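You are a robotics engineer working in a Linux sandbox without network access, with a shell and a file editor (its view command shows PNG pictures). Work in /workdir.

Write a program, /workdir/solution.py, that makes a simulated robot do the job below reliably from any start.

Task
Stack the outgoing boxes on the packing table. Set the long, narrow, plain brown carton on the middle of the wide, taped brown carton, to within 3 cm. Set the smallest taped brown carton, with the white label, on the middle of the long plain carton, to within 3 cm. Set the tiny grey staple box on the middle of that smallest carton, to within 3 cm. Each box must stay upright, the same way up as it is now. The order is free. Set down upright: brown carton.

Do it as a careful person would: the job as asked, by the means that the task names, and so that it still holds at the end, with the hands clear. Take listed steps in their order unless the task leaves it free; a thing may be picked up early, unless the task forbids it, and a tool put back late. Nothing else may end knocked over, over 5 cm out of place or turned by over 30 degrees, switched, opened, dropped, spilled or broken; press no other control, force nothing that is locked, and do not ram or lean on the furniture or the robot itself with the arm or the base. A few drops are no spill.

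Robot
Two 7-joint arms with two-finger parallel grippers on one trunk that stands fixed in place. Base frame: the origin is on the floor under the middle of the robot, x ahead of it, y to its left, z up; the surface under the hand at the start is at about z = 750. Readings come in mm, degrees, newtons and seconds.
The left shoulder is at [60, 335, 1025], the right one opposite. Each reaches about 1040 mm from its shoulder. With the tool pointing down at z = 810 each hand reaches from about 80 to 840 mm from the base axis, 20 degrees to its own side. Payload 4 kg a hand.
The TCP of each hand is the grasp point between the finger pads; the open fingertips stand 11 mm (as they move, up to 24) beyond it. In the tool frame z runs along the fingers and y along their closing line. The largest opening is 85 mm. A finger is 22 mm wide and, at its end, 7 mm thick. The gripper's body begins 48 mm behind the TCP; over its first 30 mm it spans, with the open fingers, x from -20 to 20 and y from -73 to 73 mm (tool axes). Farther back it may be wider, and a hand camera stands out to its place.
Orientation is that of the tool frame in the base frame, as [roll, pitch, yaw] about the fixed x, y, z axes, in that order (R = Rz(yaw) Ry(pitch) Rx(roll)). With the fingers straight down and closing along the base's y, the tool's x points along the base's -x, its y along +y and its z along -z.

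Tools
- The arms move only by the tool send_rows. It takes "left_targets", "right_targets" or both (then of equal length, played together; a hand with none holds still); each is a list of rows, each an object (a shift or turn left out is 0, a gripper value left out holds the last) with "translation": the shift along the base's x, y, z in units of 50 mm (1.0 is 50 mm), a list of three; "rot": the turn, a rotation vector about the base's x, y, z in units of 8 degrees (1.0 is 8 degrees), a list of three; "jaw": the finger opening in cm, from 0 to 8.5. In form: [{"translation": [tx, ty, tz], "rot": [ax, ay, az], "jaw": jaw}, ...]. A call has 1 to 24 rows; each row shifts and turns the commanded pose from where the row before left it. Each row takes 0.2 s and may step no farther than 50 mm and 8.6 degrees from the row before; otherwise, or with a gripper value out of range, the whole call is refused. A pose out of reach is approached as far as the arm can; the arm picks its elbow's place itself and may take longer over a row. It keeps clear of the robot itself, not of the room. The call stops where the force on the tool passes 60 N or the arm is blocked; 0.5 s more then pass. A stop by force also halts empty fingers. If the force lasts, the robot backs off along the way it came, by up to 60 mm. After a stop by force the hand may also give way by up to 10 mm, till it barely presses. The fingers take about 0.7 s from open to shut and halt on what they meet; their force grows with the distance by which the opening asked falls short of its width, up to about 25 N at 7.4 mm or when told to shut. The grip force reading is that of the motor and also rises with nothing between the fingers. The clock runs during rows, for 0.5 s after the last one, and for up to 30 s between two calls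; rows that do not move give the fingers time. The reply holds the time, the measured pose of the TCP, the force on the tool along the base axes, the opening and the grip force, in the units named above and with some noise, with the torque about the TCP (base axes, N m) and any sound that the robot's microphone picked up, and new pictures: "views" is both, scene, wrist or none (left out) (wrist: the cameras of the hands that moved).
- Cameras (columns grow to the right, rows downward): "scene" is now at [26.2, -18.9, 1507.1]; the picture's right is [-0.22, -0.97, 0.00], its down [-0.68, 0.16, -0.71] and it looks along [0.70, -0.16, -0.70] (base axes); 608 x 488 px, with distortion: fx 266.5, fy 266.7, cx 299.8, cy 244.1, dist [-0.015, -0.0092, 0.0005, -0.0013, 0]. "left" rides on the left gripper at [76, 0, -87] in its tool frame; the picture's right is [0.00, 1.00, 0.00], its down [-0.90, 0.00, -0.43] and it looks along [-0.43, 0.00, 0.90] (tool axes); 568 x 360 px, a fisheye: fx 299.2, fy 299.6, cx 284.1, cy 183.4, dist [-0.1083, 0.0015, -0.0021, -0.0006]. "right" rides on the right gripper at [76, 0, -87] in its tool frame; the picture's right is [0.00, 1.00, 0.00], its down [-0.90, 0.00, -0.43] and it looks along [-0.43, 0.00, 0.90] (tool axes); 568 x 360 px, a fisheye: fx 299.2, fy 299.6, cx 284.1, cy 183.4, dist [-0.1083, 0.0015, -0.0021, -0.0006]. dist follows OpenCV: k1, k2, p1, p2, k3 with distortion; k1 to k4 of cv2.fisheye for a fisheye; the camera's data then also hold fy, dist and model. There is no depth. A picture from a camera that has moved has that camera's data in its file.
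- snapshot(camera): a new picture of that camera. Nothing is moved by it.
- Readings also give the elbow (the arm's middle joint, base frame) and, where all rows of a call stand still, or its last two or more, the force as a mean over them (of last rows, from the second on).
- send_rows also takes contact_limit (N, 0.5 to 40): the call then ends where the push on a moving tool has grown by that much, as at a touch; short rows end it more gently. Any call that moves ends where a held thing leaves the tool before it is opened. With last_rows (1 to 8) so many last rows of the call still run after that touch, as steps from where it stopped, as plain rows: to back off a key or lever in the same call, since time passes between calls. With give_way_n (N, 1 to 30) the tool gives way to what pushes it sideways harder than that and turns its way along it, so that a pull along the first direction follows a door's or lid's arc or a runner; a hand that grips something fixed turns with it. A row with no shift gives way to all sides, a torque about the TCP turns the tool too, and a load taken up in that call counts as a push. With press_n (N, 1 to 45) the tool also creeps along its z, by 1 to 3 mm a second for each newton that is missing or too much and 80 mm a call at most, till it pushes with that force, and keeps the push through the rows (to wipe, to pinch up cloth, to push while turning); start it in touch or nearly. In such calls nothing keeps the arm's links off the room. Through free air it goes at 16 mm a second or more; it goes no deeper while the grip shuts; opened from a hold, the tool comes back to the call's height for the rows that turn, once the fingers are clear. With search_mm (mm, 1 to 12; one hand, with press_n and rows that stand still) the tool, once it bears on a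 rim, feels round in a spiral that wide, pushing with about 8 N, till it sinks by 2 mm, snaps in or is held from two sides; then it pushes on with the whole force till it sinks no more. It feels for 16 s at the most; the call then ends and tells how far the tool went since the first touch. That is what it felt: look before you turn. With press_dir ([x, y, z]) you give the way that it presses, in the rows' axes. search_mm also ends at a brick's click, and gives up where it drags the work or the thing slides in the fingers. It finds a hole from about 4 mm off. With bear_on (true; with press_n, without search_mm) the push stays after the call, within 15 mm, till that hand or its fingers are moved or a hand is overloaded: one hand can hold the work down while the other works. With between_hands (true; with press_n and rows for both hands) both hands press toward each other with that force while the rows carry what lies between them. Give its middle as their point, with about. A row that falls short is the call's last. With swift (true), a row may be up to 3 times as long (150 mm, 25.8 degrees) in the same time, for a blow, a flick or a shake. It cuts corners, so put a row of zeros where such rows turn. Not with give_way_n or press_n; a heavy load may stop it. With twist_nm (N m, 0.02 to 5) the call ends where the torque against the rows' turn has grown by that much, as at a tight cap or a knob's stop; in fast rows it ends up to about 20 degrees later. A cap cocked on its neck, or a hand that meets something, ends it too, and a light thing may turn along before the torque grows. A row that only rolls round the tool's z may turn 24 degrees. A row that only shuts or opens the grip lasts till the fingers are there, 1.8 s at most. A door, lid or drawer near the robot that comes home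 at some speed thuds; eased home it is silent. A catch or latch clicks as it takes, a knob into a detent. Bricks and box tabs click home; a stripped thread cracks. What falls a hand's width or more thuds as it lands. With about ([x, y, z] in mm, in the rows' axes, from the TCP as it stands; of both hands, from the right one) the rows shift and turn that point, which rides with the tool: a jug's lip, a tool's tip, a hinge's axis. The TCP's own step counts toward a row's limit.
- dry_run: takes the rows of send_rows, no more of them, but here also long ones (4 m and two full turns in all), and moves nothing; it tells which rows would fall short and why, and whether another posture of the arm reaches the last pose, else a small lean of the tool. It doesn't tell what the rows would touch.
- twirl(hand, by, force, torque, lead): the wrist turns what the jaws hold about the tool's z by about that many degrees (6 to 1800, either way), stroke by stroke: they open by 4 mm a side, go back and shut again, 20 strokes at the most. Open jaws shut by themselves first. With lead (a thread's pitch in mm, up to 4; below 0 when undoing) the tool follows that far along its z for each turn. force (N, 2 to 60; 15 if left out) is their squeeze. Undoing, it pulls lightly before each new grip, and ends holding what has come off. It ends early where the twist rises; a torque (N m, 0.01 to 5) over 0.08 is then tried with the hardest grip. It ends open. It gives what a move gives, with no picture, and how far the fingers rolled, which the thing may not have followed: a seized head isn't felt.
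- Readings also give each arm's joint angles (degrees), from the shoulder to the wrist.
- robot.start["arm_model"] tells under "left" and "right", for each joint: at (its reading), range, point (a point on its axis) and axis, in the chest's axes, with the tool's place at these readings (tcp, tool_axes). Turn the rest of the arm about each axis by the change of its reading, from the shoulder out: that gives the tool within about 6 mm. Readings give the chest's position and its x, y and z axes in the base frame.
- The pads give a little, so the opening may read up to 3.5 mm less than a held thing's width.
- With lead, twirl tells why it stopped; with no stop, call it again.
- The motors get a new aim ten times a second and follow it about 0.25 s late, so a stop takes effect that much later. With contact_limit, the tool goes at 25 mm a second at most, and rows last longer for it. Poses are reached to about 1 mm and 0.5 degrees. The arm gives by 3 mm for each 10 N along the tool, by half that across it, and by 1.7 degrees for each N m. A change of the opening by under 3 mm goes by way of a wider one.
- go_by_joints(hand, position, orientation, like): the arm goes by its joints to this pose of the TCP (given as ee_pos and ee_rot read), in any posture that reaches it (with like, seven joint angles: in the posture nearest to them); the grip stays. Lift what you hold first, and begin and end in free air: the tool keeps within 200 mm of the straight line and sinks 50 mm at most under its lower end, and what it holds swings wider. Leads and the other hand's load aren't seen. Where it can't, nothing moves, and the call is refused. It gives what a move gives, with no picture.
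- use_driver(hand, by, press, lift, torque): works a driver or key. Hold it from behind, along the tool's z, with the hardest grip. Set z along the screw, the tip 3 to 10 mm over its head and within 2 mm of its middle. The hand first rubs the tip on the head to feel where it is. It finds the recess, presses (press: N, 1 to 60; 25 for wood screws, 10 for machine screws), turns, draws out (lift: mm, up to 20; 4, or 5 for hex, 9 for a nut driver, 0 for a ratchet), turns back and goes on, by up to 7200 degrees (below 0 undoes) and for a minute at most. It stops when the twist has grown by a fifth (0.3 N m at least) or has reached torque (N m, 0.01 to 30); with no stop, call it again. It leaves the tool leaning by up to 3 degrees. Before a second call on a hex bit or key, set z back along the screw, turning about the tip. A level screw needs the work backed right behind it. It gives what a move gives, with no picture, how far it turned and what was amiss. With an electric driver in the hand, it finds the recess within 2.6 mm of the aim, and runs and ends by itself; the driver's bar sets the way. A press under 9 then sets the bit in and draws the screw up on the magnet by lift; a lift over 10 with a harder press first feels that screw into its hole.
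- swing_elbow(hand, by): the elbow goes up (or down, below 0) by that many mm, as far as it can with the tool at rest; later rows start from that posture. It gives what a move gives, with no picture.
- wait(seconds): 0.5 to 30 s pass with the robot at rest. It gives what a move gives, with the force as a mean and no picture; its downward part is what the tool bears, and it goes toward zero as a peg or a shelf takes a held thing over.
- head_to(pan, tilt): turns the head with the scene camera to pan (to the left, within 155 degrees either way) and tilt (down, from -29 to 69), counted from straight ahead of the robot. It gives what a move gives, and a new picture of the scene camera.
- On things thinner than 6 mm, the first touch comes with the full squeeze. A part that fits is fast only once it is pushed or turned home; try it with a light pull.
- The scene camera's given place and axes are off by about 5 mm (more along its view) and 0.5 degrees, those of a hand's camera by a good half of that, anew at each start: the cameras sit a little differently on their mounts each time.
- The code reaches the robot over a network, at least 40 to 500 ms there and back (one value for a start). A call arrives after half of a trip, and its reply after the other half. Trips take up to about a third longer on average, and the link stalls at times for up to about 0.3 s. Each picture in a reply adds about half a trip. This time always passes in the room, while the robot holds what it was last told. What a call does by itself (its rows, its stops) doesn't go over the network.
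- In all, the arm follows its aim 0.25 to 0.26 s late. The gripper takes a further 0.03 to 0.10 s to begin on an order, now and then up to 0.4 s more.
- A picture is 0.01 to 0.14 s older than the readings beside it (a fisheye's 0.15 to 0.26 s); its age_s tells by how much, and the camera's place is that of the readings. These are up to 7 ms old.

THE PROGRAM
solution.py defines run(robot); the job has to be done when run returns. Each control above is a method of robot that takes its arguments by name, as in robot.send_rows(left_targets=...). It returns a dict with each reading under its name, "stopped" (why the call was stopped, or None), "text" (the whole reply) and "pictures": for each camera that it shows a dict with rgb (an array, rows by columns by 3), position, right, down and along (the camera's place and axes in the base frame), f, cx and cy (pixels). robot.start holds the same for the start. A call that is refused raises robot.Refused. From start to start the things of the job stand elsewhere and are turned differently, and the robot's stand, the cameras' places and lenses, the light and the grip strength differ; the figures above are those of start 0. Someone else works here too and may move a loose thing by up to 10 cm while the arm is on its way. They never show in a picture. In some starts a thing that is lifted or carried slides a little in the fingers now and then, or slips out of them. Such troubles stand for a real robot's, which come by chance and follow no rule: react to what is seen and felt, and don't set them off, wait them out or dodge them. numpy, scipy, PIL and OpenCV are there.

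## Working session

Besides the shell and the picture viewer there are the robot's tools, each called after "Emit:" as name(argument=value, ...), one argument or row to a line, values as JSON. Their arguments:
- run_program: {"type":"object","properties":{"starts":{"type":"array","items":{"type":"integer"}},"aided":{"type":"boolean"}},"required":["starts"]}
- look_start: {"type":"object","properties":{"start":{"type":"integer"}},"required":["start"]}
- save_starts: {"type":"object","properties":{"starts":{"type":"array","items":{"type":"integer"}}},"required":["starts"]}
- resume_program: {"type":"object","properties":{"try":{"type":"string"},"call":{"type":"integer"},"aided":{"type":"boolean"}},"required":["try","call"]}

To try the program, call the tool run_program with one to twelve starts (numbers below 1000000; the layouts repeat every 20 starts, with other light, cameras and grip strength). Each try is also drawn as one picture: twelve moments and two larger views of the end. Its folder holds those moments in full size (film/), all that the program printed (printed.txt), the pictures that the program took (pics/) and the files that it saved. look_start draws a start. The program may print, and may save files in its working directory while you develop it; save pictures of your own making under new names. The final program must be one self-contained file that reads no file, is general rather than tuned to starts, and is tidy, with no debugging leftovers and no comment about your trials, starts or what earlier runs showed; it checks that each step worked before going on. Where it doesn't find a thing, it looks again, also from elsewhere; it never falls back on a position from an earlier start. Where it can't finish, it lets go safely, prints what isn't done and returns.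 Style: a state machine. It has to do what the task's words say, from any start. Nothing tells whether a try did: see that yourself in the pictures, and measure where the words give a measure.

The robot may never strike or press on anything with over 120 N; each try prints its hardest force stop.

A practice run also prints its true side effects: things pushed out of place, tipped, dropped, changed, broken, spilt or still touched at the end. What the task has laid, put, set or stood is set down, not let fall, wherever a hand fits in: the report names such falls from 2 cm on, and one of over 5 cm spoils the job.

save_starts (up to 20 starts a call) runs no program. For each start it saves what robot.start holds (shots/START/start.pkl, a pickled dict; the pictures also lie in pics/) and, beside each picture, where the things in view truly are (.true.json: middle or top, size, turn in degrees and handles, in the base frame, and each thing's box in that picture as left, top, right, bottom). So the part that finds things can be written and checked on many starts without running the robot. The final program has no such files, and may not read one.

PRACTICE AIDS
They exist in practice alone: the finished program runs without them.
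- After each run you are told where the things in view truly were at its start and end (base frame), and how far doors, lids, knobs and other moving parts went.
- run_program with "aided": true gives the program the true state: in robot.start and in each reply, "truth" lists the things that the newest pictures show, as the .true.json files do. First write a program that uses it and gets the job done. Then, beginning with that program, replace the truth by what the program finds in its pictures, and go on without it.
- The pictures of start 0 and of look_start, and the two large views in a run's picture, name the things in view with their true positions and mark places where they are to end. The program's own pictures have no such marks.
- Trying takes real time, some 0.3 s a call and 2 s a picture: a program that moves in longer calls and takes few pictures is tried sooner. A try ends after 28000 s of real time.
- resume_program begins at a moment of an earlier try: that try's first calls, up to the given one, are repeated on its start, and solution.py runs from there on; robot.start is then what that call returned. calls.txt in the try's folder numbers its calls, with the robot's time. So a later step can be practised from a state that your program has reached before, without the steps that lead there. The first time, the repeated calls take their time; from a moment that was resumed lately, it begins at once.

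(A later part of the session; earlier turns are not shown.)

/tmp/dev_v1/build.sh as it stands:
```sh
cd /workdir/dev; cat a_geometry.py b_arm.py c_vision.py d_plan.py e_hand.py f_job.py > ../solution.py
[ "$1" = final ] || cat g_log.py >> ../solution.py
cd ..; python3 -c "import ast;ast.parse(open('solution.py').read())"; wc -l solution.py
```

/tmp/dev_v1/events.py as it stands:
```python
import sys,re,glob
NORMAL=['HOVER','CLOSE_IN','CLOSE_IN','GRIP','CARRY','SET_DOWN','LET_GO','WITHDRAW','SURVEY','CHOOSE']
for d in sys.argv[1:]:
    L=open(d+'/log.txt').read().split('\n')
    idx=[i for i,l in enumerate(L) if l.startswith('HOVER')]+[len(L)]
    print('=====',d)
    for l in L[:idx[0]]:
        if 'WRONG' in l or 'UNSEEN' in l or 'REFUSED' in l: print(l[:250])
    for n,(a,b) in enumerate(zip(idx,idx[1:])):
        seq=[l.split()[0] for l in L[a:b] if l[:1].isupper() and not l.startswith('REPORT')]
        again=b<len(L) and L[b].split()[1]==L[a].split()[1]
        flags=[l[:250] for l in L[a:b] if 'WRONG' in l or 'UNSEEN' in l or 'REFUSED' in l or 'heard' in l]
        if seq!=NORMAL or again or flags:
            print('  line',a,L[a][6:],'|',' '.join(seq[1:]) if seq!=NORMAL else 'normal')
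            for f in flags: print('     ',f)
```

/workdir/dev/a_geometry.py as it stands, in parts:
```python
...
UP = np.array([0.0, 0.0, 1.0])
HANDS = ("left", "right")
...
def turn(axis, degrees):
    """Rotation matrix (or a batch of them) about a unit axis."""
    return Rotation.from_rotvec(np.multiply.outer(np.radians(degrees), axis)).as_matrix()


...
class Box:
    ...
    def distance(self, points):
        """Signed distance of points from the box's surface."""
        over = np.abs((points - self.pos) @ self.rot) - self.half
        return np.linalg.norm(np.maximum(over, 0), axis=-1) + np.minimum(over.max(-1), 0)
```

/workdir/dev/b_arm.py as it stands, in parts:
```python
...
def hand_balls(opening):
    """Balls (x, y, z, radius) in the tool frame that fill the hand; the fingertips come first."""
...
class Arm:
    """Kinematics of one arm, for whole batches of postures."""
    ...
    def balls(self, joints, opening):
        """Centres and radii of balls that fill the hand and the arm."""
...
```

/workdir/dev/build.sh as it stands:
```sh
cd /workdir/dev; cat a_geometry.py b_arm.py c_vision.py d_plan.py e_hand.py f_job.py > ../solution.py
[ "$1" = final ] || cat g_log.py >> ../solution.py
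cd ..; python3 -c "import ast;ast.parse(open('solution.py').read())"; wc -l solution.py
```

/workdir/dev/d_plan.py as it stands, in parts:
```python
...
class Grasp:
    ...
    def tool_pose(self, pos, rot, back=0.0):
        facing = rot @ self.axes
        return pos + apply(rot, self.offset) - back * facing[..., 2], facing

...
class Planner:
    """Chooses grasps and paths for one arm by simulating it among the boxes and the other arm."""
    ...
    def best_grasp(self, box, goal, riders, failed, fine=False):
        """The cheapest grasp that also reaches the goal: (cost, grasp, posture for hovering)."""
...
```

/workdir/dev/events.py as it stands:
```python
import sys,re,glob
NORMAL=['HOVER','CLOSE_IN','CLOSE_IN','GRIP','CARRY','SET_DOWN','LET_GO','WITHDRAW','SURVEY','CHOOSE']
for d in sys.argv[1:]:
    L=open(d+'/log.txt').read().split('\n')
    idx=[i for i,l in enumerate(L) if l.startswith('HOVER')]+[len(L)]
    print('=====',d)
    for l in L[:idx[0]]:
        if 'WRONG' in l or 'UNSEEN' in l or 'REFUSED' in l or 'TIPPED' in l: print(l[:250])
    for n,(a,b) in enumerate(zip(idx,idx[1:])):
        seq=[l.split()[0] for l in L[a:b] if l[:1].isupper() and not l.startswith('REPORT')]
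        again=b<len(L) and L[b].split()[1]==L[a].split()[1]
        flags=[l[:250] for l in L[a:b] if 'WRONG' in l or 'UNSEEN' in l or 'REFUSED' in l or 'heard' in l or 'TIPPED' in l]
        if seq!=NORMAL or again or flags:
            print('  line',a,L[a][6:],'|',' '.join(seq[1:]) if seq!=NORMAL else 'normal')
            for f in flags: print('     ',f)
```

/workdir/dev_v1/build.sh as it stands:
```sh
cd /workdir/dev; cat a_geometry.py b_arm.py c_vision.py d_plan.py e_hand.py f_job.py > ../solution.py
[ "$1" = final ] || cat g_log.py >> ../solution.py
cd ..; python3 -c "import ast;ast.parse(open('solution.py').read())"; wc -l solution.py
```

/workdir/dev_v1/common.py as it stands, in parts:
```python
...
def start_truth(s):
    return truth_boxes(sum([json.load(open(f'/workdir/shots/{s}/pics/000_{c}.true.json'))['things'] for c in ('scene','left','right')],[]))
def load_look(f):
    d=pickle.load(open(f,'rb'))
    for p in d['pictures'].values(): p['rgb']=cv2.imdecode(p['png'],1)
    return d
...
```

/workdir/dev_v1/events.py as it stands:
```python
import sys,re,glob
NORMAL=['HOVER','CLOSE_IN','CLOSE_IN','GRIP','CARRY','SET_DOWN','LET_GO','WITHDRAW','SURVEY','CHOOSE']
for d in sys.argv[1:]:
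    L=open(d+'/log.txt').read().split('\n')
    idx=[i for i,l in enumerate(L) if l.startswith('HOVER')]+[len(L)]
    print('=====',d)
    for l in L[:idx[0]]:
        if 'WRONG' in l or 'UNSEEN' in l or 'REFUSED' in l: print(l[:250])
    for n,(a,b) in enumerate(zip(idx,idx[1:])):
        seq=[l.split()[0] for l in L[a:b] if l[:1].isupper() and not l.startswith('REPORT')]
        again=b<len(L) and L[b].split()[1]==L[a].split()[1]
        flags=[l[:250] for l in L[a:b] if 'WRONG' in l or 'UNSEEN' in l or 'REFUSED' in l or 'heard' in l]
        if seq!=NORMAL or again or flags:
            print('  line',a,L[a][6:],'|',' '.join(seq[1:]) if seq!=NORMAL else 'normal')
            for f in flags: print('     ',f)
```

```bash
cd /workdir; cat dev/common.py; cat > dev/t12.py <<'EOF'
exec(open('dev/common.py').read())
d=load_look('runs/010_start14/look_00.pkl')
A={h:Arm(d['arm_model'][h],[0,0,1024.8],np.eye(3)) for h in HANDS}
rng=np.random.default_rng(int(sys.argv[1])); N=int(sys.argv[2])
for s in map(int,sys.argv[3:]):
    for k in range(N):
        B=start_truth(s); common=rng.normal(0,7,2)
        for b in B.values(): b.pos=b.pos+np.r_[common+rng.normal(0,6,2),0]; b.rot=turn(UP,rng.normal(0,2))@b.rot
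        T=start_truth(s); goal=np.r_[B['small'].pos[:2],819]; out=[]
        for m,fine in ((5,False),(1,False),(4,True),(1,True)):
            t=time.process_time(); plans=[]
            for h,o in (HANDS,HANDS[::-1]):
                c,r=A[o].balls([d[o+'_joint angles']],85); plans.append((*Planner(A[h],B,(c[0],r),m).best_grasp(B['staple'],goal,[],[],fine),h))
            cost,g,q,h=min(plans,key=lambda p:p[0]); res='NONE %.0fs'%(time.process_time()-t)
            if g:
                pos,R=g.tool_pose(T['staple'].pos,T['staple'].rot); b=hand_balls(62)
                gap=(T['wide'].distance(pos+b[:,:3]@R.T)-b[:,3]).min()
                res='%s c%.1f gap%.0f %.1fs'%(h[0],cost,gap,time.process_time()-t)
            out.append('m%d%s %-22s'%(m,'F' if fine else ' ',res))
            if g and m==5 and k>1: break
        print(s,' | '.join(out),flush=True)
EOF
sh dev/build.sh; nproc; (OMP_NUM_THREADS=1 timeout 400 python3 dev/t12.py 1 40 14 > /tmp/a.txt &  OMP_NUM_THREADS=1 timeout 400 python3 dev/t12.py 2 40 14 > /tmp/b.txt; wait); cat /tmp/a.txt /tmp/b.txt
```

```text
import pickle,time,json,sys,os,glob
for f in ('a_geometry','b_arm','c_vision','d_plan'):
    if os.path.exists(f'/workdir/dev/{f}.py'): exec(compile(open(f'/workdir/dev/{f}.py').read(),f'/workdir/dev/{f}.py','exec'))
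np.set_printoptions(precision=1,suppress=True,linewidth=200)
def truth_boxes(things):
    out={}
    for t in things:
        if 'size' not in t: continue
        k={205:'long',190:'wide',120:'small',40:'staple'}.get(int(max(t['size'])))
        if k: out[k]=Box(k,np.array(t['centre'],float),turn(UP,t['yaw']))
    return out
def start_truth(s):
    return truth_boxes(sum([json.load(open(f'/workdir/shots/{s}/pics/000_{c}.true.json'))['things'] for c in ('scene','left','right')],[]))
def load_look(f):
    d=pickle.load(open(f,'rb'))
    for p in d['pictures'].values(): p['rgb']=cv2.imdecode(p['png'],1)
    return d
sys.path.insert(0,'/workdir/dev')
from mont import mont
1160 solution.py
2
14 m5  l c18.2 gap17 1.5s     | m1  r c17.0 gap2 3.0s      | m4F l c16.0 gap11 9.0s     | m1F l c16.0 gap11 13.4s   
14 m5  l c14.5 gap17 2.5s     | m1  l c14.5 gap17 3.7s     | m4F l c14.5 gap17 9.8s     | m1F l c14.5 gap17 9.0s    
14 m5  NONE 0s                | m1  l c28.8 gap17 1.1s     | m4F NONE 2s                | m1F l c28.8 gap17 2.8s    
14 m5  r c15.3 gap7 2.0s     
14 m5  l c20.5 gap17 1.1s    
14 m5  NONE 0s                | m1  NONE 0s                | m4F l c22.0 gap11 4.4s     | m1F l c21.4 gap6 7.2s     
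14 m5  NONE 1s                | m1  l c21.2 gap17 2.4s     | m4F l c21.2 gap17 6.0s     | m1F l c21.2 gap17 7.7s    
14 m5  NONE 0s                | m1  r c16.5 gap7 2.5s      | m4F l c21.0 gap17 5.9s     | m1F r c16.5 gap7 11.2s    
14 m5  l c9.5 gap-1 5.7s     
14 m5  l c14.0 gap17 2.6s    
14 m5  l c15.2 gap17 2.7s    
14 m5  l c13.1 gap17 3.5s    
14 m5  l c11.3 gap-1 8.1s    
14 m5  l c13.1 gap15 4.4s    
14 m5  NONE 0s                | m1  NONE 1s                | m4F l c18.7 gap6 6.9s      | m1F l c18.7 gap6 9.4s     
14 m5  r c11.7 gap-2 8.2s    
14 m5  r c11.0 gap2 3.2s     
14 m5  r c9.6 gap2 6.5s      
14 m5  l c18.9 gap17 1.4s    
14 m5  l c15.0 gap17 3.7s    
14 m5  l c17.3 gap17 2.5s    
14 m5  l c12.4 gap0 7.1s     
14 m5  l c11.9 gap-1 5.9s    
14 m5  l c12.9 gap17 4.1s    
14 m5  l c14.2 gap17 3.4s    
14 m5  r c12.3 gap2 2.1s     
14 m5  NONE 0s                | m1  l c20.4 gap17 1.4s     | m4F l c20.4 gap17 5.0s     | m1F l c20.4 gap17 7.3s    
14 m5  l c12.9 gap15 3.7s    
14 m5  r c12.3 gap-2 5.1s    
14 m5  l c13.6 gap0 3.7s     
14 m5  l c13.3 gap17 3.9s    
14 m5  r c10.6 gap2 10.2s    
14 m5  l c10.1 gap-1 7.9s    
14 m5  l c15.5 gap17 2.8s    
14 m5  NONE 0s                | m1  r c19.5 gap-1 5.3s     | m4F r c16.4 gap2 12.0s     | m1F r c15.3 gap0 19.6s    
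14 m5  r c10.8 gap2 8.8s     
14 m5  l c11.6 gap17 5.9s    
14 m5  NONE 1s                | m1  NONE 1s                | m4F NONE 2s                | m1F NONE 2s               
14 m5  NONE 0s                | m1  l c22.8 gap17 1.3s     | m4F l c23.6 gap23 4.3s     | m1F l c22.8 gap17 6.5s    
14 m5  r c13.7 gap2 4.1s     
14 m5  l c19.4 gap17 1.7s     | m1  l c19.4 gap17 1.5s     | m4F l c17.4 gap11 7.2s     | m1F l c17.4 gap11 7.3s    
14 m5  l c10.9 gap-1 4.1s     | m1  l c10.9 gap-1 5.2s     | m4F l c10.8 gap-1 16.7s    | m1F l c10.8 gap-1 13.9s   
14 m5  l c16.4 gap17 1.5s    
14 m5  l c13.2 gap17 3.2s    
14 m5  l c15.3 gap17 2.7s    
14 m5  l c13.0 gap0 6.9s     
14 m5  r c13.3 gap7 2.9s     
14 m5  l c16.4 gap17 2.7s    
14 m5  NONE 0s                | m1  l c23.0 gap17 2.2s     | m4F l c17.6 gap11 6.5s     | m1F l c17.6 gap11 7.5s    
14 m5  l c17.9 gap17 1.5s    
14 m5  l c15.9 gap17 1.9s    
14 m5  l c13.1 gap17 2.7s    
14 m5  r c12.6 gap-2 5.3s    
14 m5  l c13.7 gap17 2.2s    
14 m5  NONE 0s                | m1  l c20.1 gap17 2.5s     | m4F l c19.0 gap23 5.6s     | m1F l c19.0 gap23 9.4s    
14 m5  l c14.0 gap0 3.9s     
14 m5  l c19.4 gap17 3.4s    
14 m5  l c16.0 gap17 2.7s    
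14 m5  l c14.5 gap17 2.8s    
14 m5  l c13.0 gap17 4.5s    
14 m5  r c9.0 gap-7 9.5s     
14 m5  l c23.4 gap17 1.5s    
14 m5  r c12.8 gap-2 4.2s    
14 m5  r c12.6 gap-2 5.6s    
14 m5  l c10.9 gap15 10.3s   
14 m5  l c19.1 gap17 2.2s    
14 m5  l c10.3 gap-2 9.8s    
14 m5  l c12.9 gap17 8.0s    
14 m5  l c19.4 gap17 2.2s    
14 m5  l c15.1 gap0 2.8s     
14 m5  r c13.2 gap2 2.7s     
14 m5  NONE 0s                | m1  l c24.0 gap17 1.2s     | m4F l c21.1 gap11 3.0s     | m1F l c21.1 gap11 6.4s    
14 m5  l c12.7 gap17 4.7s    
14 m5  l c14.1 gap0 3.3s     
14 m5  l c21.3 gap17 1.6s    
14 m5  l c19.0 gap17 2.3s    
14 m5  l c20.3 gap17 1.4s    
14 m5  l c14.9 gap17 2.7s    
14 m5  r c13.1 gap7 4.1s     
14 m5  l c19.7 gap17 2.9s    
```

```bash
cd /workdir; python3 - <<'EOF'
import re
names='a_geometry b_arm c_vision d_plan e_hand f_job'.split()
for i,n in enumerate(names):
    p=f'dev/{n}.py'; s=open(p).read().strip('\n')+'\n'
    open(p,'w').write(('\n\n' if i else '')+s)
EOF
sh dev/build.sh final; awk 'length>120{print FILENAME": "FNR": "length}' solution.py; grep -n -B3 -A2 '^# ----' solution.py | head -80
python3 - <<'EOF'
import ast,re,collections
src=open('/workdir/solution.py').read(); t=ast.parse(src)
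words=collections.Counter(re.findall(r'[A-Za-z_]\w*',src))
for n in ast.walk(t):
    if isinstance(n,(ast.FunctionDef,ast.ClassDef)) and words[n.name]<2: print('def used once:',n.name)
    if isinstance(n,ast.FunctionDef):
        st={x.id for x in ast.walk(n) if isinstance(x,ast.Name) and isinstance(x.ctx,ast.Store)}|{a.arg for a in n.args.args}
        ld={x.id for x in ast.walk(n) if isinstance(x,ast.Name) and isinstance(x.ctx,ast.Load)}
        u=st-ld-{'_','self'}
        if u: print('unused in',n.name,u)
for n in t.body:
    if isinstance(n,ast.Assign):
        for x in ast.walk(n):
            if isinstance(x,ast.Name) and isinstance(x.ctx,ast.Store) and x.id.isupper() and words[x.id]<2: print('const',x.id)
print([w for w in ('open(','truth','pickle','print(') for l in src.splitlines() if w in l])
EOF
```

```text
1089 solution.py
23-CORNERS = np.array([[x, y, z] for x in (-1, 1) for y in (-1, 1) for z in (-1, 1)], float)
24-
25-
26:# ---------------------------------------------------------------- geometry
27-
28-def turn(axis, degrees):
--
89-        return np.linalg.norm(np.maximum(over, 0), axis=-1) + np.minimum(over.max(-1), 0)
90-
91-
92:# ---------------------------------------------------------------- arm model
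93-
94-def tip_reach(opening):
--
179-        return centres, np.r_[hand[:, 3], np.full(2 * len(share), 52.0)]
180-
181-
182:# ---------------------------------------------------------------- vision
183-
184-FAIR_FIT, GOOD_FIT = 0.30, 0.41
--
457-    return best
458-
459-
460:# ---------------------------------------------------------------- planning
461-
462-CARRY_GAP = {"long": 28.0, "small": 44.0, "staple": 28.0}
--
647-        return best
648-
649-
650:# ---------------------------------------------------------------- the real arms and cameras
651-
652-class Hand:
--
823-            self.boxes[box.name], self.errors[box.name] = box, found.error
824-
825-
826:# ---------------------------------------------------------------- the job
827-
828-STEPS = (("staple", "small"), ("long", "wide"), ("small", "long"))
def used once: prepare
def used once: survey
def used once: look_elsewhere
def used once: choose
def used once: close_in
def used once: carry
def used once: set_down
def used once: let_go
def used once: withdraw
def used once: report
['print(', 'print(', 'print(']
```

```bash
cd /workdir; sh dev/build.sh; cat dev/g_log.py | head -80
```

```text
1160 solution.py


# ======== development logging only
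import pickle, time, traceback
np.set_printoptions(precision=0, suppress=True, linewidth=250)
LOG = open('log.txt', 'w')
def log(*a): print(*a, file=LOG, flush=True)
def truth_of(things):
    out = {}
    for t in things:
        if 'size' not in t: continue
        k = {205: 'long', 190: 'wide', 120: 'small', 40: 'staple'}.get(int(max(t['size'])))
        if k: out[k] = t
    return out
class Spy:
    def __init__(s, robot):
        s.r = robot; s.start = robot.start; s.Refused = robot.Refused; s.pics = {}; s.truth = []; s.n = 0; s.seen = {}
    def __getattr__(s, name):
        f = getattr(s.r, name)
        def call(**kw):
            try: rep = f(**kw)
            except s.r.Refused as e:
                log('   REFUSED', name, e); raise
            if name == 'snapshot':
                if kw['camera'] == 'scene': s.pics, s.truth = {}, []
                s.pics.update(rep['pictures']); s.truth += rep.get('truth', [])
            else:
                h = kw.get('hand') or ('left' if 'left_targets' in kw else 'right')
                txt = ' '.join(l for l in rep['text'].split('\n') if 'heard' in l)
                log('   %5.1f' % rep['time_s'], name[:4], h[0], *[rep[h + k] for k in ('_ee_pos', '_contact_force', '_opening', '_grasp_force')], (rep['stopped'] or '')[:110], txt[:80])
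            for k, t in truth_of(rep.get('truth', [])).items():
                v = np.r_[t['centre'], t['yaw'], t['tilt']]
                if k not in s.seen or np.abs(v - s.seen[k]).max() > 2.5:
                    s.seen[k] = v; log('      true', k, v)
            return rep
        return call
_look, _accept = Scene.look, Scene.accept
def look(self, skip=()):
    t0 = time.process_time(); self.line = ''
    _look(self, skip)
    s = self.robot
    d = {k: v for k, v in self.hands[0].readings.items() if k not in ('pictures', 'text')}
    d['pictures'] = {c: {**{k: v for k, v in p.items() if k != 'rgb'}, 'png': cv2.imencode('.png', p['rgb'])[1]} for c, p in s.pics.items()}
    d['truth'] = s.truth; d['tag'] = s.tag; d['belief'] = {n: (b.pos, b.rot) for n, b in self.boxes.items()}
    pickle.dump(d, open('look_%02d.pkl' % s.n, 'wb'))
    log('   look %02d' % s.n, self.line, 'cpu %.1f' % (time.process_time() - t0)); s.n += 1
def accept(self, found):
    _accept(self, found)
    if found.box is None: self.line += '| none '; return
    n = found.box.name; T = truth_of(self.robot.truth)
    self.line += '| %s %s y%.0f q%.2f s%.0f ' % (n[:2], found.box.pos, found.box.yaw, found.score, min(found.error, 99))
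    if n not in self.seen: self.line += 'UNSEEN '
    elif n in T:
        e = np.linalg.norm(self.boxes[n].pos - T[n]['centre']); self.line += ('e%.0f ' if e < 15 else 'WRONG%.0f ') % e
_up = Scene.seen_upright
def seen_upright(self):
    t0 = time.process_time(); up = _up(self)
    log('   upright cpu %.1f' % (time.process_time() - t0), *['TIPPED ' + n for n in self.seen if n not in up]); return up
Scene.look, Scene.accept, Scene.seen_upright = look, accept, seen_upright
def run(robot):
    spy = Spy(robot); job = Job(spy); state = State.PREPARE; path = []
    try:
        while state is not None:
            e = job.errand; spy.tag = state.name + (' ' + e.name if e else '')
            log(spy.tag, '' if not e or state != State.HOVER else '%s->%s %s pointing %s closing %s' % (e.name, e.base, e.hand.side, (job.box.rot @ e.grasp.axes)[:, 2].round(2).tolist(), (job.box.rot @ e.grasp.axes)[:, 1].round(2).tolist()))
            if state == State.HOVER: path.append(e.name + e.hand.side[0].upper())
            if state == State.LOOK_ELSEWHERE: path.append('elsewhere')
            state = getattr(job, state.name.lower())()
    except Exception:
        log(traceback.format_exc()); raise
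    print(' '.join(path), ['%.0f' % job.scene.offset(*s) for s in STEPS])
```

Emit:
run_program(
  starts=[414,434,454,417,419,409,410,415,412,413,416,418],
)

```text
start 414: the program ran to its end; ended at 307 s after 100 calls; force stops 0; side effects: none; picture: runs/017_start414/film.png
truly, at the start (base frame, mm): open carton middle [625.0, 386.0, 807.0], turned -90.0 degrees; labelled carton middle [673.0, -98.0, 797.0], turned -172.0 degrees; labelled carton middle [557.0, -306.0, 780.0], turned -90.0 degrees; staple box middle [854.0, -33.0, 759.0], turned -150.0 degrees
truly, at the end (base frame, mm): open carton middle [677.0, -95.0, 902.0], turned -90.0 degrees; labelled carton middle [673.0, -98.0, 797.0], turned -172.0 degrees; labelled carton middle [671.0, -97.0, 989.0], turned -135.0 degrees; staple box middle [670.0, -101.0, 1028.0], turned -173.0 degrees
Done: the boxes are stacked.
stapleL longL smallR ['6', '3', '1']

start 434: the program ran to its end; ended at 315 s after 103 calls; force stops 0; side effects: none; picture: runs/017_start434/film.png
truly, at the start (base frame, mm): open carton middle [625.0, 386.0, 807.0], turned -90.0 degrees; labelled carton middle [673.0, -98.0, 797.0], turned -172.0 degrees; labelled carton middle [557.0, -306.0, 780.0], turned -90.0 degrees; staple box middle [854.0, -33.0, 759.0], turned -150.0 degrees
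truly, at the end (base frame, mm): open carton middle [675.0, -93.0, 902.0], turned -90.0 degrees; labelled carton middle [673.0, -98.0, 797.0], turned -172.0 degrees; labelled carton middle [670.0, -91.0, 989.0], turned -135.0 degrees; staple box middle [670.0, -91.0, 1028.0], turned -167.0 degrees
Done: the boxes are stacked.
elsewhere stapleL longL smallR ['1', '4', '6']

start 454: the program ran to its end; ended at 451 s after 174 calls; force stops 0; side effects: none; picture: runs/017_start454/film.png
truly, at the start (base frame, mm): open carton middle [625.0, 386.0, 807.0], turned -90.0 degrees; labelled carton middle [673.0, -98.0, 797.0], turned -172.0 degrees; labelled carton middle [557.0, -306.0, 780.0], turned -90.0 degrees; staple box middle [854.0, -33.0, 759.0], turned -150.0 degrees
truly, at the end (base frame, mm): open carton middle [672.0, -103.0, 902.0], turned -90.0 degrees; labelled carton middle [673.0, -98.0, 797.0], turned -172.0 degrees; labelled carton middle [672.0, -102.0, 989.0], turned -135.0 degrees; staple box middle [671.0, -103.0, 1028.0], turned 117.0 degrees
Done: the boxes are stacked.
stapleL stapleR longL longL longL smallR ['1', '6', '1']

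start 417: the program ran to its end; ended at 280 s after 100 calls; force stops 0; side effects: none; picture: runs/017_start417/film.png
truly, at the start (base frame, mm): open carton middle [479.0, 140.0, 807.0], turned -90.0 degrees; labelled carton middle [618.0, -171.0, 797.0], turned -167.0 degrees; labelled carton middle [587.0, -379.0, 780.0], turned -90.0 degrees
truly, at the end (base frame, mm): open carton middle [618.0, -169.0, 902.0], turned -90.0 degrees; labelled carton middle [618.0, -171.0, 797.0], turned -167.0 degrees; labelled carton middle [618.0, -176.0, 989.0], turned -90.0 degrees; staple box middle [617.0, -175.0, 1028.0], turned 26.0 degrees
Done: the boxes are stacked.
stapleR longL smallR ['2', '1', '6']

start 419: the program ran to its end; ended at 270 s after 99 calls; force stops 0; side effects: none; picture: runs/017_start419/film.png
truly, at the start (base frame, mm): open carton middle [571.0, 451.0, 807.0], turned -90.0 degrees; labelled carton middle [609.0, -8.0, 797.0], turned 171.0 degrees; labelled carton middle [464.0, -243.0, 780.0], turned -90.0 degrees; staple box middle [785.0, -91.0, 759.0], turned -31.0 degrees
truly, at the end (base frame, mm): open carton middle [614.0, -7.0, 902.0], turned -90.0 degrees; labelled carton middle [609.0, -8.0, 797.0], turned 171.0 degrees; labelled carton middle [615.0, -6.0, 989.0], turned -90.0 degrees; staple box middle [613.0, -7.0, 1028.0], turned -20.0 degrees
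Done: the boxes are stacked.
stapleR longL smallL ['2', '3', '2']

start 409: the program ran to its end; ended at 288 s after 104 calls; force stops 0; side effects: none; picture: runs/017_start409/film.png
truly, at the start (base frame, mm): open carton middle [484.0, 321.0, 807.0], turned -90.0 degrees; labelled carton middle [538.0, 57.0, 797.0], turned 91.0 degrees; labelled carton middle [510.0, -272.0, 780.0], turned -90.0 degrees; staple box middle [663.0, 10.0, 759.0], turned -21.0 degrees; marker pen middle [660.0, -350.0, 759.0], turned -70.0 degrees
truly, at the end (base frame, mm): open carton middle [536.0, 60.0, 902.0], turned -91.0 degrees; labelled carton middle [538.0, 57.0, 797.0], turned 91.0 degrees; labelled carton middle [534.0, 53.0, 989.0], turned -105.0 degrees; staple box middle [534.0, 56.0, 1028.0], turned -25.0 degrees
Done: the boxes are stacked.
stapleR longL smallR ['2', '3', '6']

start 410: the program ran to its end; ended at 554 s after 174 calls; force stops 0; side effects: none; picture: runs/017_start410/film.png
truly, at the start (base frame, mm): open carton middle [512.0, 433.0, 807.0], turned -90.0 degrees; labelled carton middle [543.0, -20.0, 797.0], turned 18.0 degrees; labelled carton middle [513.0, -211.0, 780.0], turned -90.0 degrees; staple box middle [712.0, 45.0, 759.0], turned -166.0 degrees
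truly, at the end (base frame, mm): open carton middle [544.0, -19.0, 902.0], turned -105.0 degrees; labelled carton middle [543.0, -20.0, 797.0], turned 18.0 degrees; labelled carton middle [545.0, -21.0, 989.0], turned -90.0 degrees; staple box middle [545.0, -21.0, 1028.0], turned -173.0 degrees
Done: the boxes are stacked.
stapleR stapleR stapleR longL longL smallR ['1', '3', '4']

start 415: the program ran to its end; ended at 264 s after 100 calls; force stops 0; side effects: none; picture: runs/017_start415/film.png
truly, at the start (base frame, mm): open carton middle [482.0, 391.0, 807.0], turned -90.0 degrees; labelled carton middle [639.0, -11.0, 797.0], turned -7.0 degrees; labelled carton middle [461.0, -131.0, 780.0], turned -90.0 degrees; staple box middle [824.0, -95.0, 759.0], turned -116.0 degrees
truly, at the end (base frame, mm): open carton middle [642.0, -11.0, 902.0], turned -89.0 degrees; labelled carton middle [639.0, -11.0, 797.0], turned -7.0 degrees; labelled carton middle [638.0, -12.0, 989.0], turned -105.0 degrees; staple box middle [642.0, -10.0, 1028.0], turned -122.0 degrees
Done: the boxes are stacked.
stapleR longL smallR ['4', '1', '1']

start 412: the program ran to its end; ended at 279 s after 99 calls; force stops 0; side effects: none; picture: runs/017_start412/film.png
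truly, at the start (base frame, mm): open carton middle [397.0, 346.0, 807.0], turned -90.0 degrees; labelled carton middle [485.0, 60.0, 797.0], turned 132.0 degrees; labelled carton middle [430.0, -166.0, 780.0], turned -90.0 degrees; staple box middle [713.0, 55.0, 759.0], turned -72.0 degrees
truly, at the end (base frame, mm): open carton middle [489.0, 60.0, 902.0], turned -89.0 degrees; labelled carton middle [485.0, 60.0, 797.0], turned 132.0 degrees; labelled carton middle [492.0, 57.0, 989.0], turned -90.0 degrees; staple box middle [490.0, 55.0, 1028.0], turned -72.0 degrees
Done: the boxes are stacked.
stapleL longL smallR ['0', '6', '4']

start 413: the program ran to its end; ended at 274 s after 99 calls; force stops 0; side effects: none; picture: runs/017_start413/film.png
truly, at the start (base frame, mm): open carton middle [557.0, 382.0, 807.0], turned -90.0 degrees; labelled carton middle [633.0, -54.0, 797.0], turned 177.0 degrees; labelled carton middle [440.0, -146.0, 780.0], turned -90.0 degrees; staple box middle [735.0, 92.0, 759.0], turned 54.0 degrees
truly, at the end (base frame, mm): open carton middle [635.0, -52.0, 902.0], turned -90.0 degrees; labelled carton middle [633.0, -54.0, 797.0], turned 177.0 degrees; labelled carton middle [634.0, -50.0, 989.0], turned -105.0 degrees; staple box middle [637.0, -48.0, 1028.0], turned 38.0 degrees
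Done: the boxes are stacked.
stapleL longL smallR ['8', '0', '0']

start 416: the program ran to its end; ended at 286 s after 99 calls; force stops 0; side effects: none; picture: runs/017_start416/film.png
truly, at the start (base frame, mm): open carton middle [497.0, 394.0, 807.0], turned -90.0 degrees; labelled carton middle [620.0, -71.0, 797.0], turned 10.0 degrees; labelled carton middle [523.0, -323.0, 780.0], turned -90.0 degrees; staple box middle [886.0, -71.0, 759.0], turned -63.0 degrees
truly, at the end (base frame, mm): open carton middle [623.0, -72.0, 902.0], turned -90.0 degrees; labelled carton middle [620.0, -71.0, 797.0], turned 10.0 degrees; labelled carton middle [624.0, -69.0, 989.0], turned -120.0 degrees; staple box middle [625.0, -70.0, 1028.0], turned -92.0 degrees
Done: the boxes are stacked.
stapleR longL smallR ['1', '2', '1']

start 418: the program ran to its end; ended at 364 s after 126 calls; force stops 0; side effects: none; picture: runs/017_start418/film.png
truly, at the start (base frame, mm): open carton middle [510.0, 356.0, 807.0], turned -90.0 degrees; labelled carton middle [478.0, -60.0, 797.0], turned 158.0 degrees; labelled carton middle [442.0, -343.0, 780.0], turned -90.0 degrees; staple box middle [744.0, -143.0, 759.0], turned 95.0 degrees
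truly, at the end (base frame, mm): open carton middle [477.0, -61.0, 902.0], turned -105.0 degrees; labelled carton middle [478.0, -60.0, 797.0], turned 158.0 degrees; labelled carton middle [478.0, -69.0, 989.0], turned -90.0 degrees; staple box middle [477.0, -67.0, 1028.0], turned 95.0 degrees
Done: the boxes are stacked.
stapleR stapleR longL smallR ['2', '4', '6']
```

```bash
cd /workdir; python3 dev/events.py runs/017_* | cut -c1-260 | head -150
```

```text
===== runs/017_start409
  line 41 long long->wide left pointing [0.34, -0.94, 0.0] closing [0.0, 0.0, 1.0] | CLOSE_IN CLOSE_IN CLOSE_IN GRIP CARRY SET_DOWN LET_GO WITHDRAW SURVEY CHOOSE
===== runs/017_start410
  line 8 staple staple->small right pointing [0.17, 0.05, -0.98] closing [0.27, -0.96, 0.0] | CLOSE_IN CLOSE_IN GRIP CARRY LET_GO WITHDRAW SURVEY CHOOSE
  line 36 staple staple->small right pointing [0.17, 0.04, -0.98] closing [0.25, -0.97, 0.0] | CLOSE_IN CLOSE_IN GRIP CARRY LET_GO WITHDRAW SURVEY CHOOSE
  line 96 long long->wide left pointing [0.5, -0.87, 0.0] closing [0.0, 0.0, 1.0] | CLOSE_IN CLOSE_IN GRIP CARRY LET_GO WITHDRAW SURVEY CHOOSE
===== runs/017_start412
===== runs/017_start413
===== runs/017_start414
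===== runs/017_start415
===== runs/017_start416
===== runs/017_start417
===== runs/017_start418
  line 8 staple staple->small right pointing [0.17, 0.02, -0.98] closing [0.09, -1.0, 0.0] | CLOSE_IN CLOSE_IN GRIP CARRY LET_GO WITHDRAW SURVEY CHOOSE
          70.8 send r [478.1, -322.3, 867.5] [0.4, 0.0, 0.3] 30.2 0.1 stopped in row 13 (right hand): the held thing left the tool; the commanded pose is now the measured one heard: thud
===== runs/017_start419
===== runs/017_start434
  line 76 small small->long right pointing [0.0, 0.17, -0.98] closing [-1.0, 0.0, 0.0] | normal
         look 13 | wi [675. -99. 798.] y8 q0.25 s39 UNSEEN | lo [676. -91. 902.] y-89 q0.40 s12 | sm [ 562. -304.  780.] y90 q0.51 s4 | st [ 561. -302.  819.] y57 q0.48 s6  cpu 6.7
         look 14 | wi [ 676. -100.  798.] y9 q0.25 s38 UNSEEN | lo [682. -96. 902.] y-90 q0.38 s12  cpu 4.8
===== runs/017_start454
  line 8 staple staple->small left pointing [0.28, -0.82, -0.5] closing [-0.95, -0.32, 0.0] | CLOSE_IN CLOSE_IN GRIP CARRY LET_GO WITHDRAW SURVEY CHOOSE
  line 68 long long->wide left pointing [0.5, -0.87, 0.0] closing [0.0, 0.0, 1.0] | CLOSE_IN CLOSE_IN GRIP CARRY LET_GO WITHDRAW SURVEY CHOOSE
  line 94 long long->wide left pointing [0.52, -0.85, 0.0] closing [0.0, 0.0, 1.0] | CLOSE_IN CLOSE_IN GRIP CARRY LET_GO WITHDRAW SURVEY CHOOSE
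```

```bash
cd /workdir; cut -c1-230 runs/017_start454/log.txt | head -135
```

```text
PREPARE 
     1.2 head r [351.3, -135.1, 1172.3] [-0.1, 0.7, 0.3] 85.2 0.1  
     5.4 go_b l [440.1, 390.2, 1199.9] [-0.2, 0.0, -0.6] 85.2 0.2  
    10.1 go_b r [439.7, -390.1, 1200.3] [-1.0, -0.3, 0.6] 85.2 0.0  
SURVEY 
   look 00 | wi [673. -97. 798.] y8 q0.61 s6 | lo [626. 388. 807.] y-90 q0.66 s7 | sm [ 557. -308.  780.] y91 q0.55 s7 | st [854. -36. 759.] y30 q0.60 s9  cpu 7.1
   upright cpu 9.6
CHOOSE 
HOVER staple staple->small left pointing [0.28, -0.82, -0.5] closing [-0.95, -0.32, 0.0]
    34.0 go_b l [820.8, 62.9, 973.9] [-0.5, -0.4, 0.6] 85.2 0.0  
    35.2 send l [820.7, 63.2, 973.9] [0.1, -0.4, 1.3] 62.4 0.0  
CLOSE_IN staple 
   look 01 | wi [673. -95. 798.] y8 q0.62 s6 | lo [625. 392. 807.] y-91 q0.63 s12 | sm [ 554. -307.  780.] y90 q0.55 s7 | st [855. -33. 759.] y29 q0.57 s5  cpu 4.2
    47.9 send l [832.7, 30.6, 806.6] [0.4, 0.2, -0.7] 62.4 0.1  
CLOSE_IN staple 
   look 02 | wi [673. -94. 798.] y8 q0.64 s6 | lo [624. 392. 807.] y-91 q0.61 s13 | sm [ 556. -305.  780.] y90 q0.48 s8 | st [855. -32. 759.] y29 q0.62 s4  cpu 4.0
    54.2 send l [833.7, 32.3, 806.7] [0.2, 0.2, -0.8] 62.4 0.0  
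GRIP staple 
    55.9 send l [838.8, 16.2, 796.8] [0.1, 0.6, 0.9] 62.4 0.0  
    58.4 send l [851.5, -21.4, 775.2] [-0.2, -0.4, 1.4] 62.4 0.1  
    60.2 send l [851.5, -20.7, 776.5] [-0.8, 0.9, 2.7] 40.7 20.7  
    61.5 send l [851.6, -20.6, 776.4] [-0.7, 0.4, 3.0] 40.7 24.0  
CARRY staple 
    63.7 send l [852.0, -20.4, 862.8] [0.5, -0.5, -0.7] 40.7 23.8  
    66.5 send l [849.1, -192.0, 862.6] [1.0, -0.4, 0.2] 36.0 0.0 stopped in row 7 (left hand): the held thing left the tool; the commanded pose is now the measured one 
LET_GO staple 
    67.8 send l [849.3, -191.7, 862.8] [-0.8, -0.3, 0.5] 61.9 0.0  
    69.6 send l [822.9, -141.8, 894.4] [-0.1, 1.1, 0.9] 61.9 0.1  
   look 03 | wi [674. -92. 798.] y8 q0.60 s8 | lo [624. 393. 807.] y-91 q0.58 s14 | sm [ 554. -305.  780.] y90 q0.55 s7 | st [ 815. -202.  759.] y-7 q0.62 s4  cpu 3.4
WITHDRAW staple 
    75.0 send l [814.6, -126.5, 973.2] [0.4, 0.3, 0.1] 61.9 0.0  
    78.8 go_b l [439.8, 390.2, 1200.0] [1.4, 0.4, 0.4] 61.9 0.1  
SURVEY staple 
   look 04 | wi [674. -96. 798.] y8 q0.61 s6 | lo [626. 388. 807.] y-90 q0.65 s7 | sm [ 557. -308.  780.] y91 q0.55 s7 | st [ 814. -201.  759.] y-7 q0.60 s9  cpu 4.8
   upright cpu 7.4
CHOOSE staple 
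HOVER staple staple->small right pointing [0.2, 0.61, -0.77] closing [-0.95, 0.32, 0.0]
   106.8 go_b r [787.8, -284.1, 973.9] [1.0, 0.7, -0.2] 85.2 0.1  
   107.8 send r [787.7, -284.2, 973.8] [0.4, 0.6, 0.1] 62.2 0.0  
CLOSE_IN staple 
   look 05 | wi [672. -97. 798.] y8 q0.63 s6 | lo [626. 387. 807.] y-90 q0.65 s7 | sm [ 559. -315.  780.] y92 q0.58 s11 | st [ 814. -204.  759.] y-7 q0.58 s5  cpu 4.6
   119.7 send r [799.2, -250.2, 826.8] [0.0, -0.1, -0.4] 62.2 0.0  
CLOSE_IN staple 
   look 06 | wi [ 674. -102.  798.] y8 q0.65 s8 | lo [628. 387. 807.] y-90 q0.63 s8 | sm [ 559. -316.  780.] y92 q0.58 s11 | st [ 814. -201.  759.] y-8 q0.56 s6  cpu 3.6
   125.1 send r [799.5, -250.4, 827.2] [-0.3, 0.0, -0.1] 62.2 0.0  
GRIP staple 
   126.6 send r [802.1, -237.1, 813.4] [-0.8, -0.3, -0.8] 62.2 0.0  
   129.2 send r [811.9, -208.5, 778.7] [0.6, -0.4, 0.2] 61.9 0.2  
   130.9 send r [812.0, -208.9, 779.6] [0.5, 1.0, 3.2] 40.4 15.7  
   131.9 send r [812.0, -209.0, 779.7] [-0.9, -0.1, 4.0] 40.0 31.3  
CARRY staple 
   133.8 send r [812.2, -209.2, 867.3] [0.6, 0.5, -0.7] 40.0 31.4  
   136.4 send r [556.9, -324.5, 865.6] [-0.1, 0.7, 0.3] 40.0 31.1  
   look 07 | wi [ 674. -101.  798.] y8 q0.60 s8 | lo [628. 387. 807.] y-90 q0.63 s8 | sm [ 556. -307.  780.] y90 q0.64 s5  cpu 3.9
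SET_DOWN staple 
   142.5 send r [552.9, -316.0, 864.5] [-0.5, 0.2, -0.4] 40.0 31.2  
   145.0 send r [552.7, -314.6, 841.2] [0.4, -0.2, 0.9] 40.0 30.9 stopped in row 10 (right hand): the force on the tool changed by as much as was asked; the commanded pose now  
LET_GO staple 
   146.2 send r [552.7, -314.6, 841.2] [0.2, -0.7, -0.2] 62.3 0.1  
   148.0 send r [539.7, -355.7, 889.6] [-0.8, 0.3, 0.0] 62.3 0.1  
   look 08 | wi [ 673. -100.  798.] y8 q0.62 s7 | lo [629. 387. 807.] y-90 q0.65 s8 | sm [ 556. -306.  780.] y90 q0.58 s5 | st [ 554. -305.  819.] y-17 q0.55 s7  cpu 5.3
WITHDRAW staple 
   155.4 send r [532.8, -378.6, 972.8] [0.4, -0.7, 0.2] 62.3 0.1  
   164.5 go_b r [440.1, -389.9, 1200.0] [-0.8, 0.5, -0.5] 62.3 0.1  
SURVEY staple 
   look 09 | wi [674. -96. 798.] y8 q0.62 s6 | lo [626. 388. 807.] y-90 q0.65 s7 | sm [ 557. -308.  780.] y91 q0.55 s7 | st [ 553. -308.  819.] y-20 q0.52 s6  cpu 4.8
   upright cpu 7.1
CHOOSE staple 
HOVER long long->wide left pointing [0.5, -0.87, 0.0] closing [0.0, 0.0, 1.0]
   183.3 go_b l [579.5, 556.6, 974.0] [0.5, 0.1, 0.8] 61.9 0.0  
   184.6 send l [579.5, 556.6, 974.1] [0.2, -0.2, -0.1] 42.3 0.0  
CLOSE_IN long 
   look 10 | wi [675. -92. 798.] y9 q0.63 s7 | lo [626. 392. 807.] y-90 q0.69 s6 | sm [ 555. -305.  780.] y90 q0.47 s8 | st [ 554. -307.  819.] y-18 q0.52 s6  cpu 4.8
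   195.2 send l [578.8, 559.5, 861.3] [-0.7, 0.4, 0.0] 42.3 0.1  
CLOSE_IN long 
   look 11 | wi [674. -93. 798.] y9 q0.60 s8 | lo [628. 390. 807.] y-91 q0.65 s8 | sm [ 555. -305.  780.] y90 q0.47 s8 | st [ 553. -307.  819.] y-18 q0.56 s6  cpu 4.8
   202.2 send l [578.8, 559.8, 861.7] [0.3, 0.1, -0.6] 42.3 0.0  
GRIP long 
   204.8 send l [603.8, 517.4, 864.7] [-0.4, 0.8, 0.9] 42.3 0.1  
   207.4 send l [627.0, 477.6, 862.5] [0.1, 1.0, 0.0] 42.3 0.1  
   209.2 send l [626.9, 477.8, 862.5] [0.9, -0.6, 0.6] 2.8 35.7  
CARRY long 
   211.8 send l [625.7, 474.7, 985.4] [-0.4, 0.2, 0.7] 0.0 32.8 stopped in row 6 (left hand): the held thing left the tool; the commanded pose is now the measured one 
LET_GO long 
   213.0 send l [625.7, 474.7, 985.4] [-0.3, -0.2, -0.1] 42.2 0.1  
   215.1 send l [576.8, 557.5, 986.0] [0.5, -0.2, -0.1] 42.2 0.1  
   look 12 | wi [675. -93. 798.] y9 q0.65 s7 | lo [626. 418. 807.] y-88 q0.69 s6 | sm [ 556. -304.  780.] y90 q0.48 s8 | st [ 554. -307.  819.] y-18 q0.56 s6  cpu 4.4
WITHDRAW long 
   221.2 send l [575.8, 558.1, 986.2] [-0.5, -0.3, 0.2] 42.2 0.1  
   225.2 go_b l [440.2, 390.4, 1200.2] [-0.4, 0.1, 0.0] 42.2 0.1  
SURVEY long 
   look 13 | wi [674. -96. 798.] y8 q0.62 s6 | lo [626. 416. 807.] y-89 q0.66 s8 | sm [ 557. -308.  780.] y90 q0.54 s7 | st [ 553. -308.  819.] y-20 q0.52 s6  cpu 5.4
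   upright cpu 9.1
CHOOSE long 
HOVER long long->wide left pointing [0.52, -0.85, 0.0] closing [0.0, 0.0, 1.0]
   247.1 go_b l [574.1, 585.8, 973.9] [0.2, -0.9, 0.2] 42.2 0.2  
   247.9 send l [574.1, 585.8, 973.8] [0.4, 0.5, -0.5] 42.2 0.1  
CLOSE_IN long 
   look 14 | wi [674. -93. 798.] y8 q0.63 s8 | lo [626. 419. 807.] y-88 q0.69 s6 | sm [ 556. -304.  780.] y90 q0.48 s8 | st [ 553. -307.  819.] y-19 q0.56 s6  cpu 5.0
   259.0 send l [573.9, 586.2, 863.1] [-0.6, -0.9, 0.0] 42.2 0.1  
CLOSE_IN long 
   look 15 | wi [674. -93. 798.] y9 q0.61 s8 | lo [628. 419. 807.] y-88 q0.64 s8 | sm [ 556. -305.  780.] y91 q0.48 s8 | st [ 553. -307.  819.] y-19 q0.56 s6  cpu 4.5
   265.7 send l [573.8, 586.3, 863.3] [0.6, 0.3, -0.4] 42.2 0.0  
GRIP long 
   268.4 send l [600.6, 544.8, 863.5] [0.5, -0.1, 0.6] 42.2 0.0  
   271.0 send l [623.6, 505.2, 863.0] [-0.2, -0.2, -1.0] 42.2 0.0  
   272.4 send l [623.5, 505.4, 862.8] [-0.1, 0.0, -0.2] 2.9 36.0  
CARRY long 
   274.7 send l [624.9, 506.8, 986.3] [-0.4, -0.7, -0.7] 2.9 35.5  
   276.7 send l [638.5, 331.0, 984.8] [0.3, -5.7, 0.7] 0.1 32.9 stopped in row 8 (left hand): the held thing left the tool; the commanded pose is now the measured one 
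LET_GO long 
   278.0 send l [639.2, 337.8, 984.4] [0.9, 0.0, 0.6] 41.4 0.1  
   280.2 send l [590.3, 425.9, 984.5] [-0.5, -0.8, -0.6] 41.4 0.1  
   look 16 | wi [675. -93. 798.] y8 q0.65 s7 | lo [574. 369. 807.] y-92 q0.64 s9 | sm [ 556. -304.  780.] y90 q0.47 s8 | st [ 553. -308.  819.] y-19 q0.56 s6  cpu 4.5
WITHDRAW long 
   286.4 send l [590.5, 425.5, 984.6] [-0.6, -0.1, -0.4] 41.4 0.1  
   290.2 go_b l [439.9, 389.7, 1200.1] [0.4, 1.1, -0.1] 41.4 0.0  
SURVEY long 
   look 17 | wi [674. -97. 798.] y8 q0.62 s6 | lo [575. 365. 807.] y-92 q0.65 s7 | sm [ 557. -308.  780.] y90 q0.54 s7 | st [ 553. -308.  819.] y-20 q0.52 s6  cpu 4.8
   upright cpu 9.0
CHOOSE long 
HOVER long long->wide left pointing [0.32, -0.95, 0.0] closing [0.0, 0.0, 1.0]
   311.1 go_b l [547.7, 541.6, 973.7] [-0.3, -0.1, 0.8] 41.4 0.1  
   311.9 send l [547.7, 541.4, 973.9] [-0.7, -0.3, -0.5] 41.4 0.0  
CLOSE_IN long 
   look 18 | wi [674. -93. 798.] y8 q0.63 s7 | lo [577. 368. 807.] y-91 q0.68 s6 | sm [ 557. -304.  780.] y90 q0.51 s8 | st [ 553. -307.  819.] y-18 q0.50 s6  cpu 4.7
   322.6 send l [548.7, 545.5, 862.3] [0.5, 0.4, 0.2] 41.4 0.1  
CLOSE_IN long 
   look 19 | wi [673. -93. 798.] y8 q0.61 s8 | lo [575. 368. 807.] y-92 q0.68 s8 | sm [ 556. -304.  780.] y90 q0.47 s8 | st [ 553. -307.  819.] y-18 q0.56 s6  cpu 4.3
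   328.9 send l [548.8, 545.4, 862.8] [0.9, 0.6, 0.6] 41.4 0.0  
GRIP long 
   331.5 send l [564.6, 495.9, 861.7] [1.0, -0.6, 0.6] 41.4 0.0  
   334.1 send l [578.1, 454.3, 862.3] [0.4, 0.5, -0.7] 41.4 0.0  
   335.3 send l [578.1, 454.5, 862.7] [1.1, 0.4, -0.5] 2.9 35.9  
CARRY long 
```

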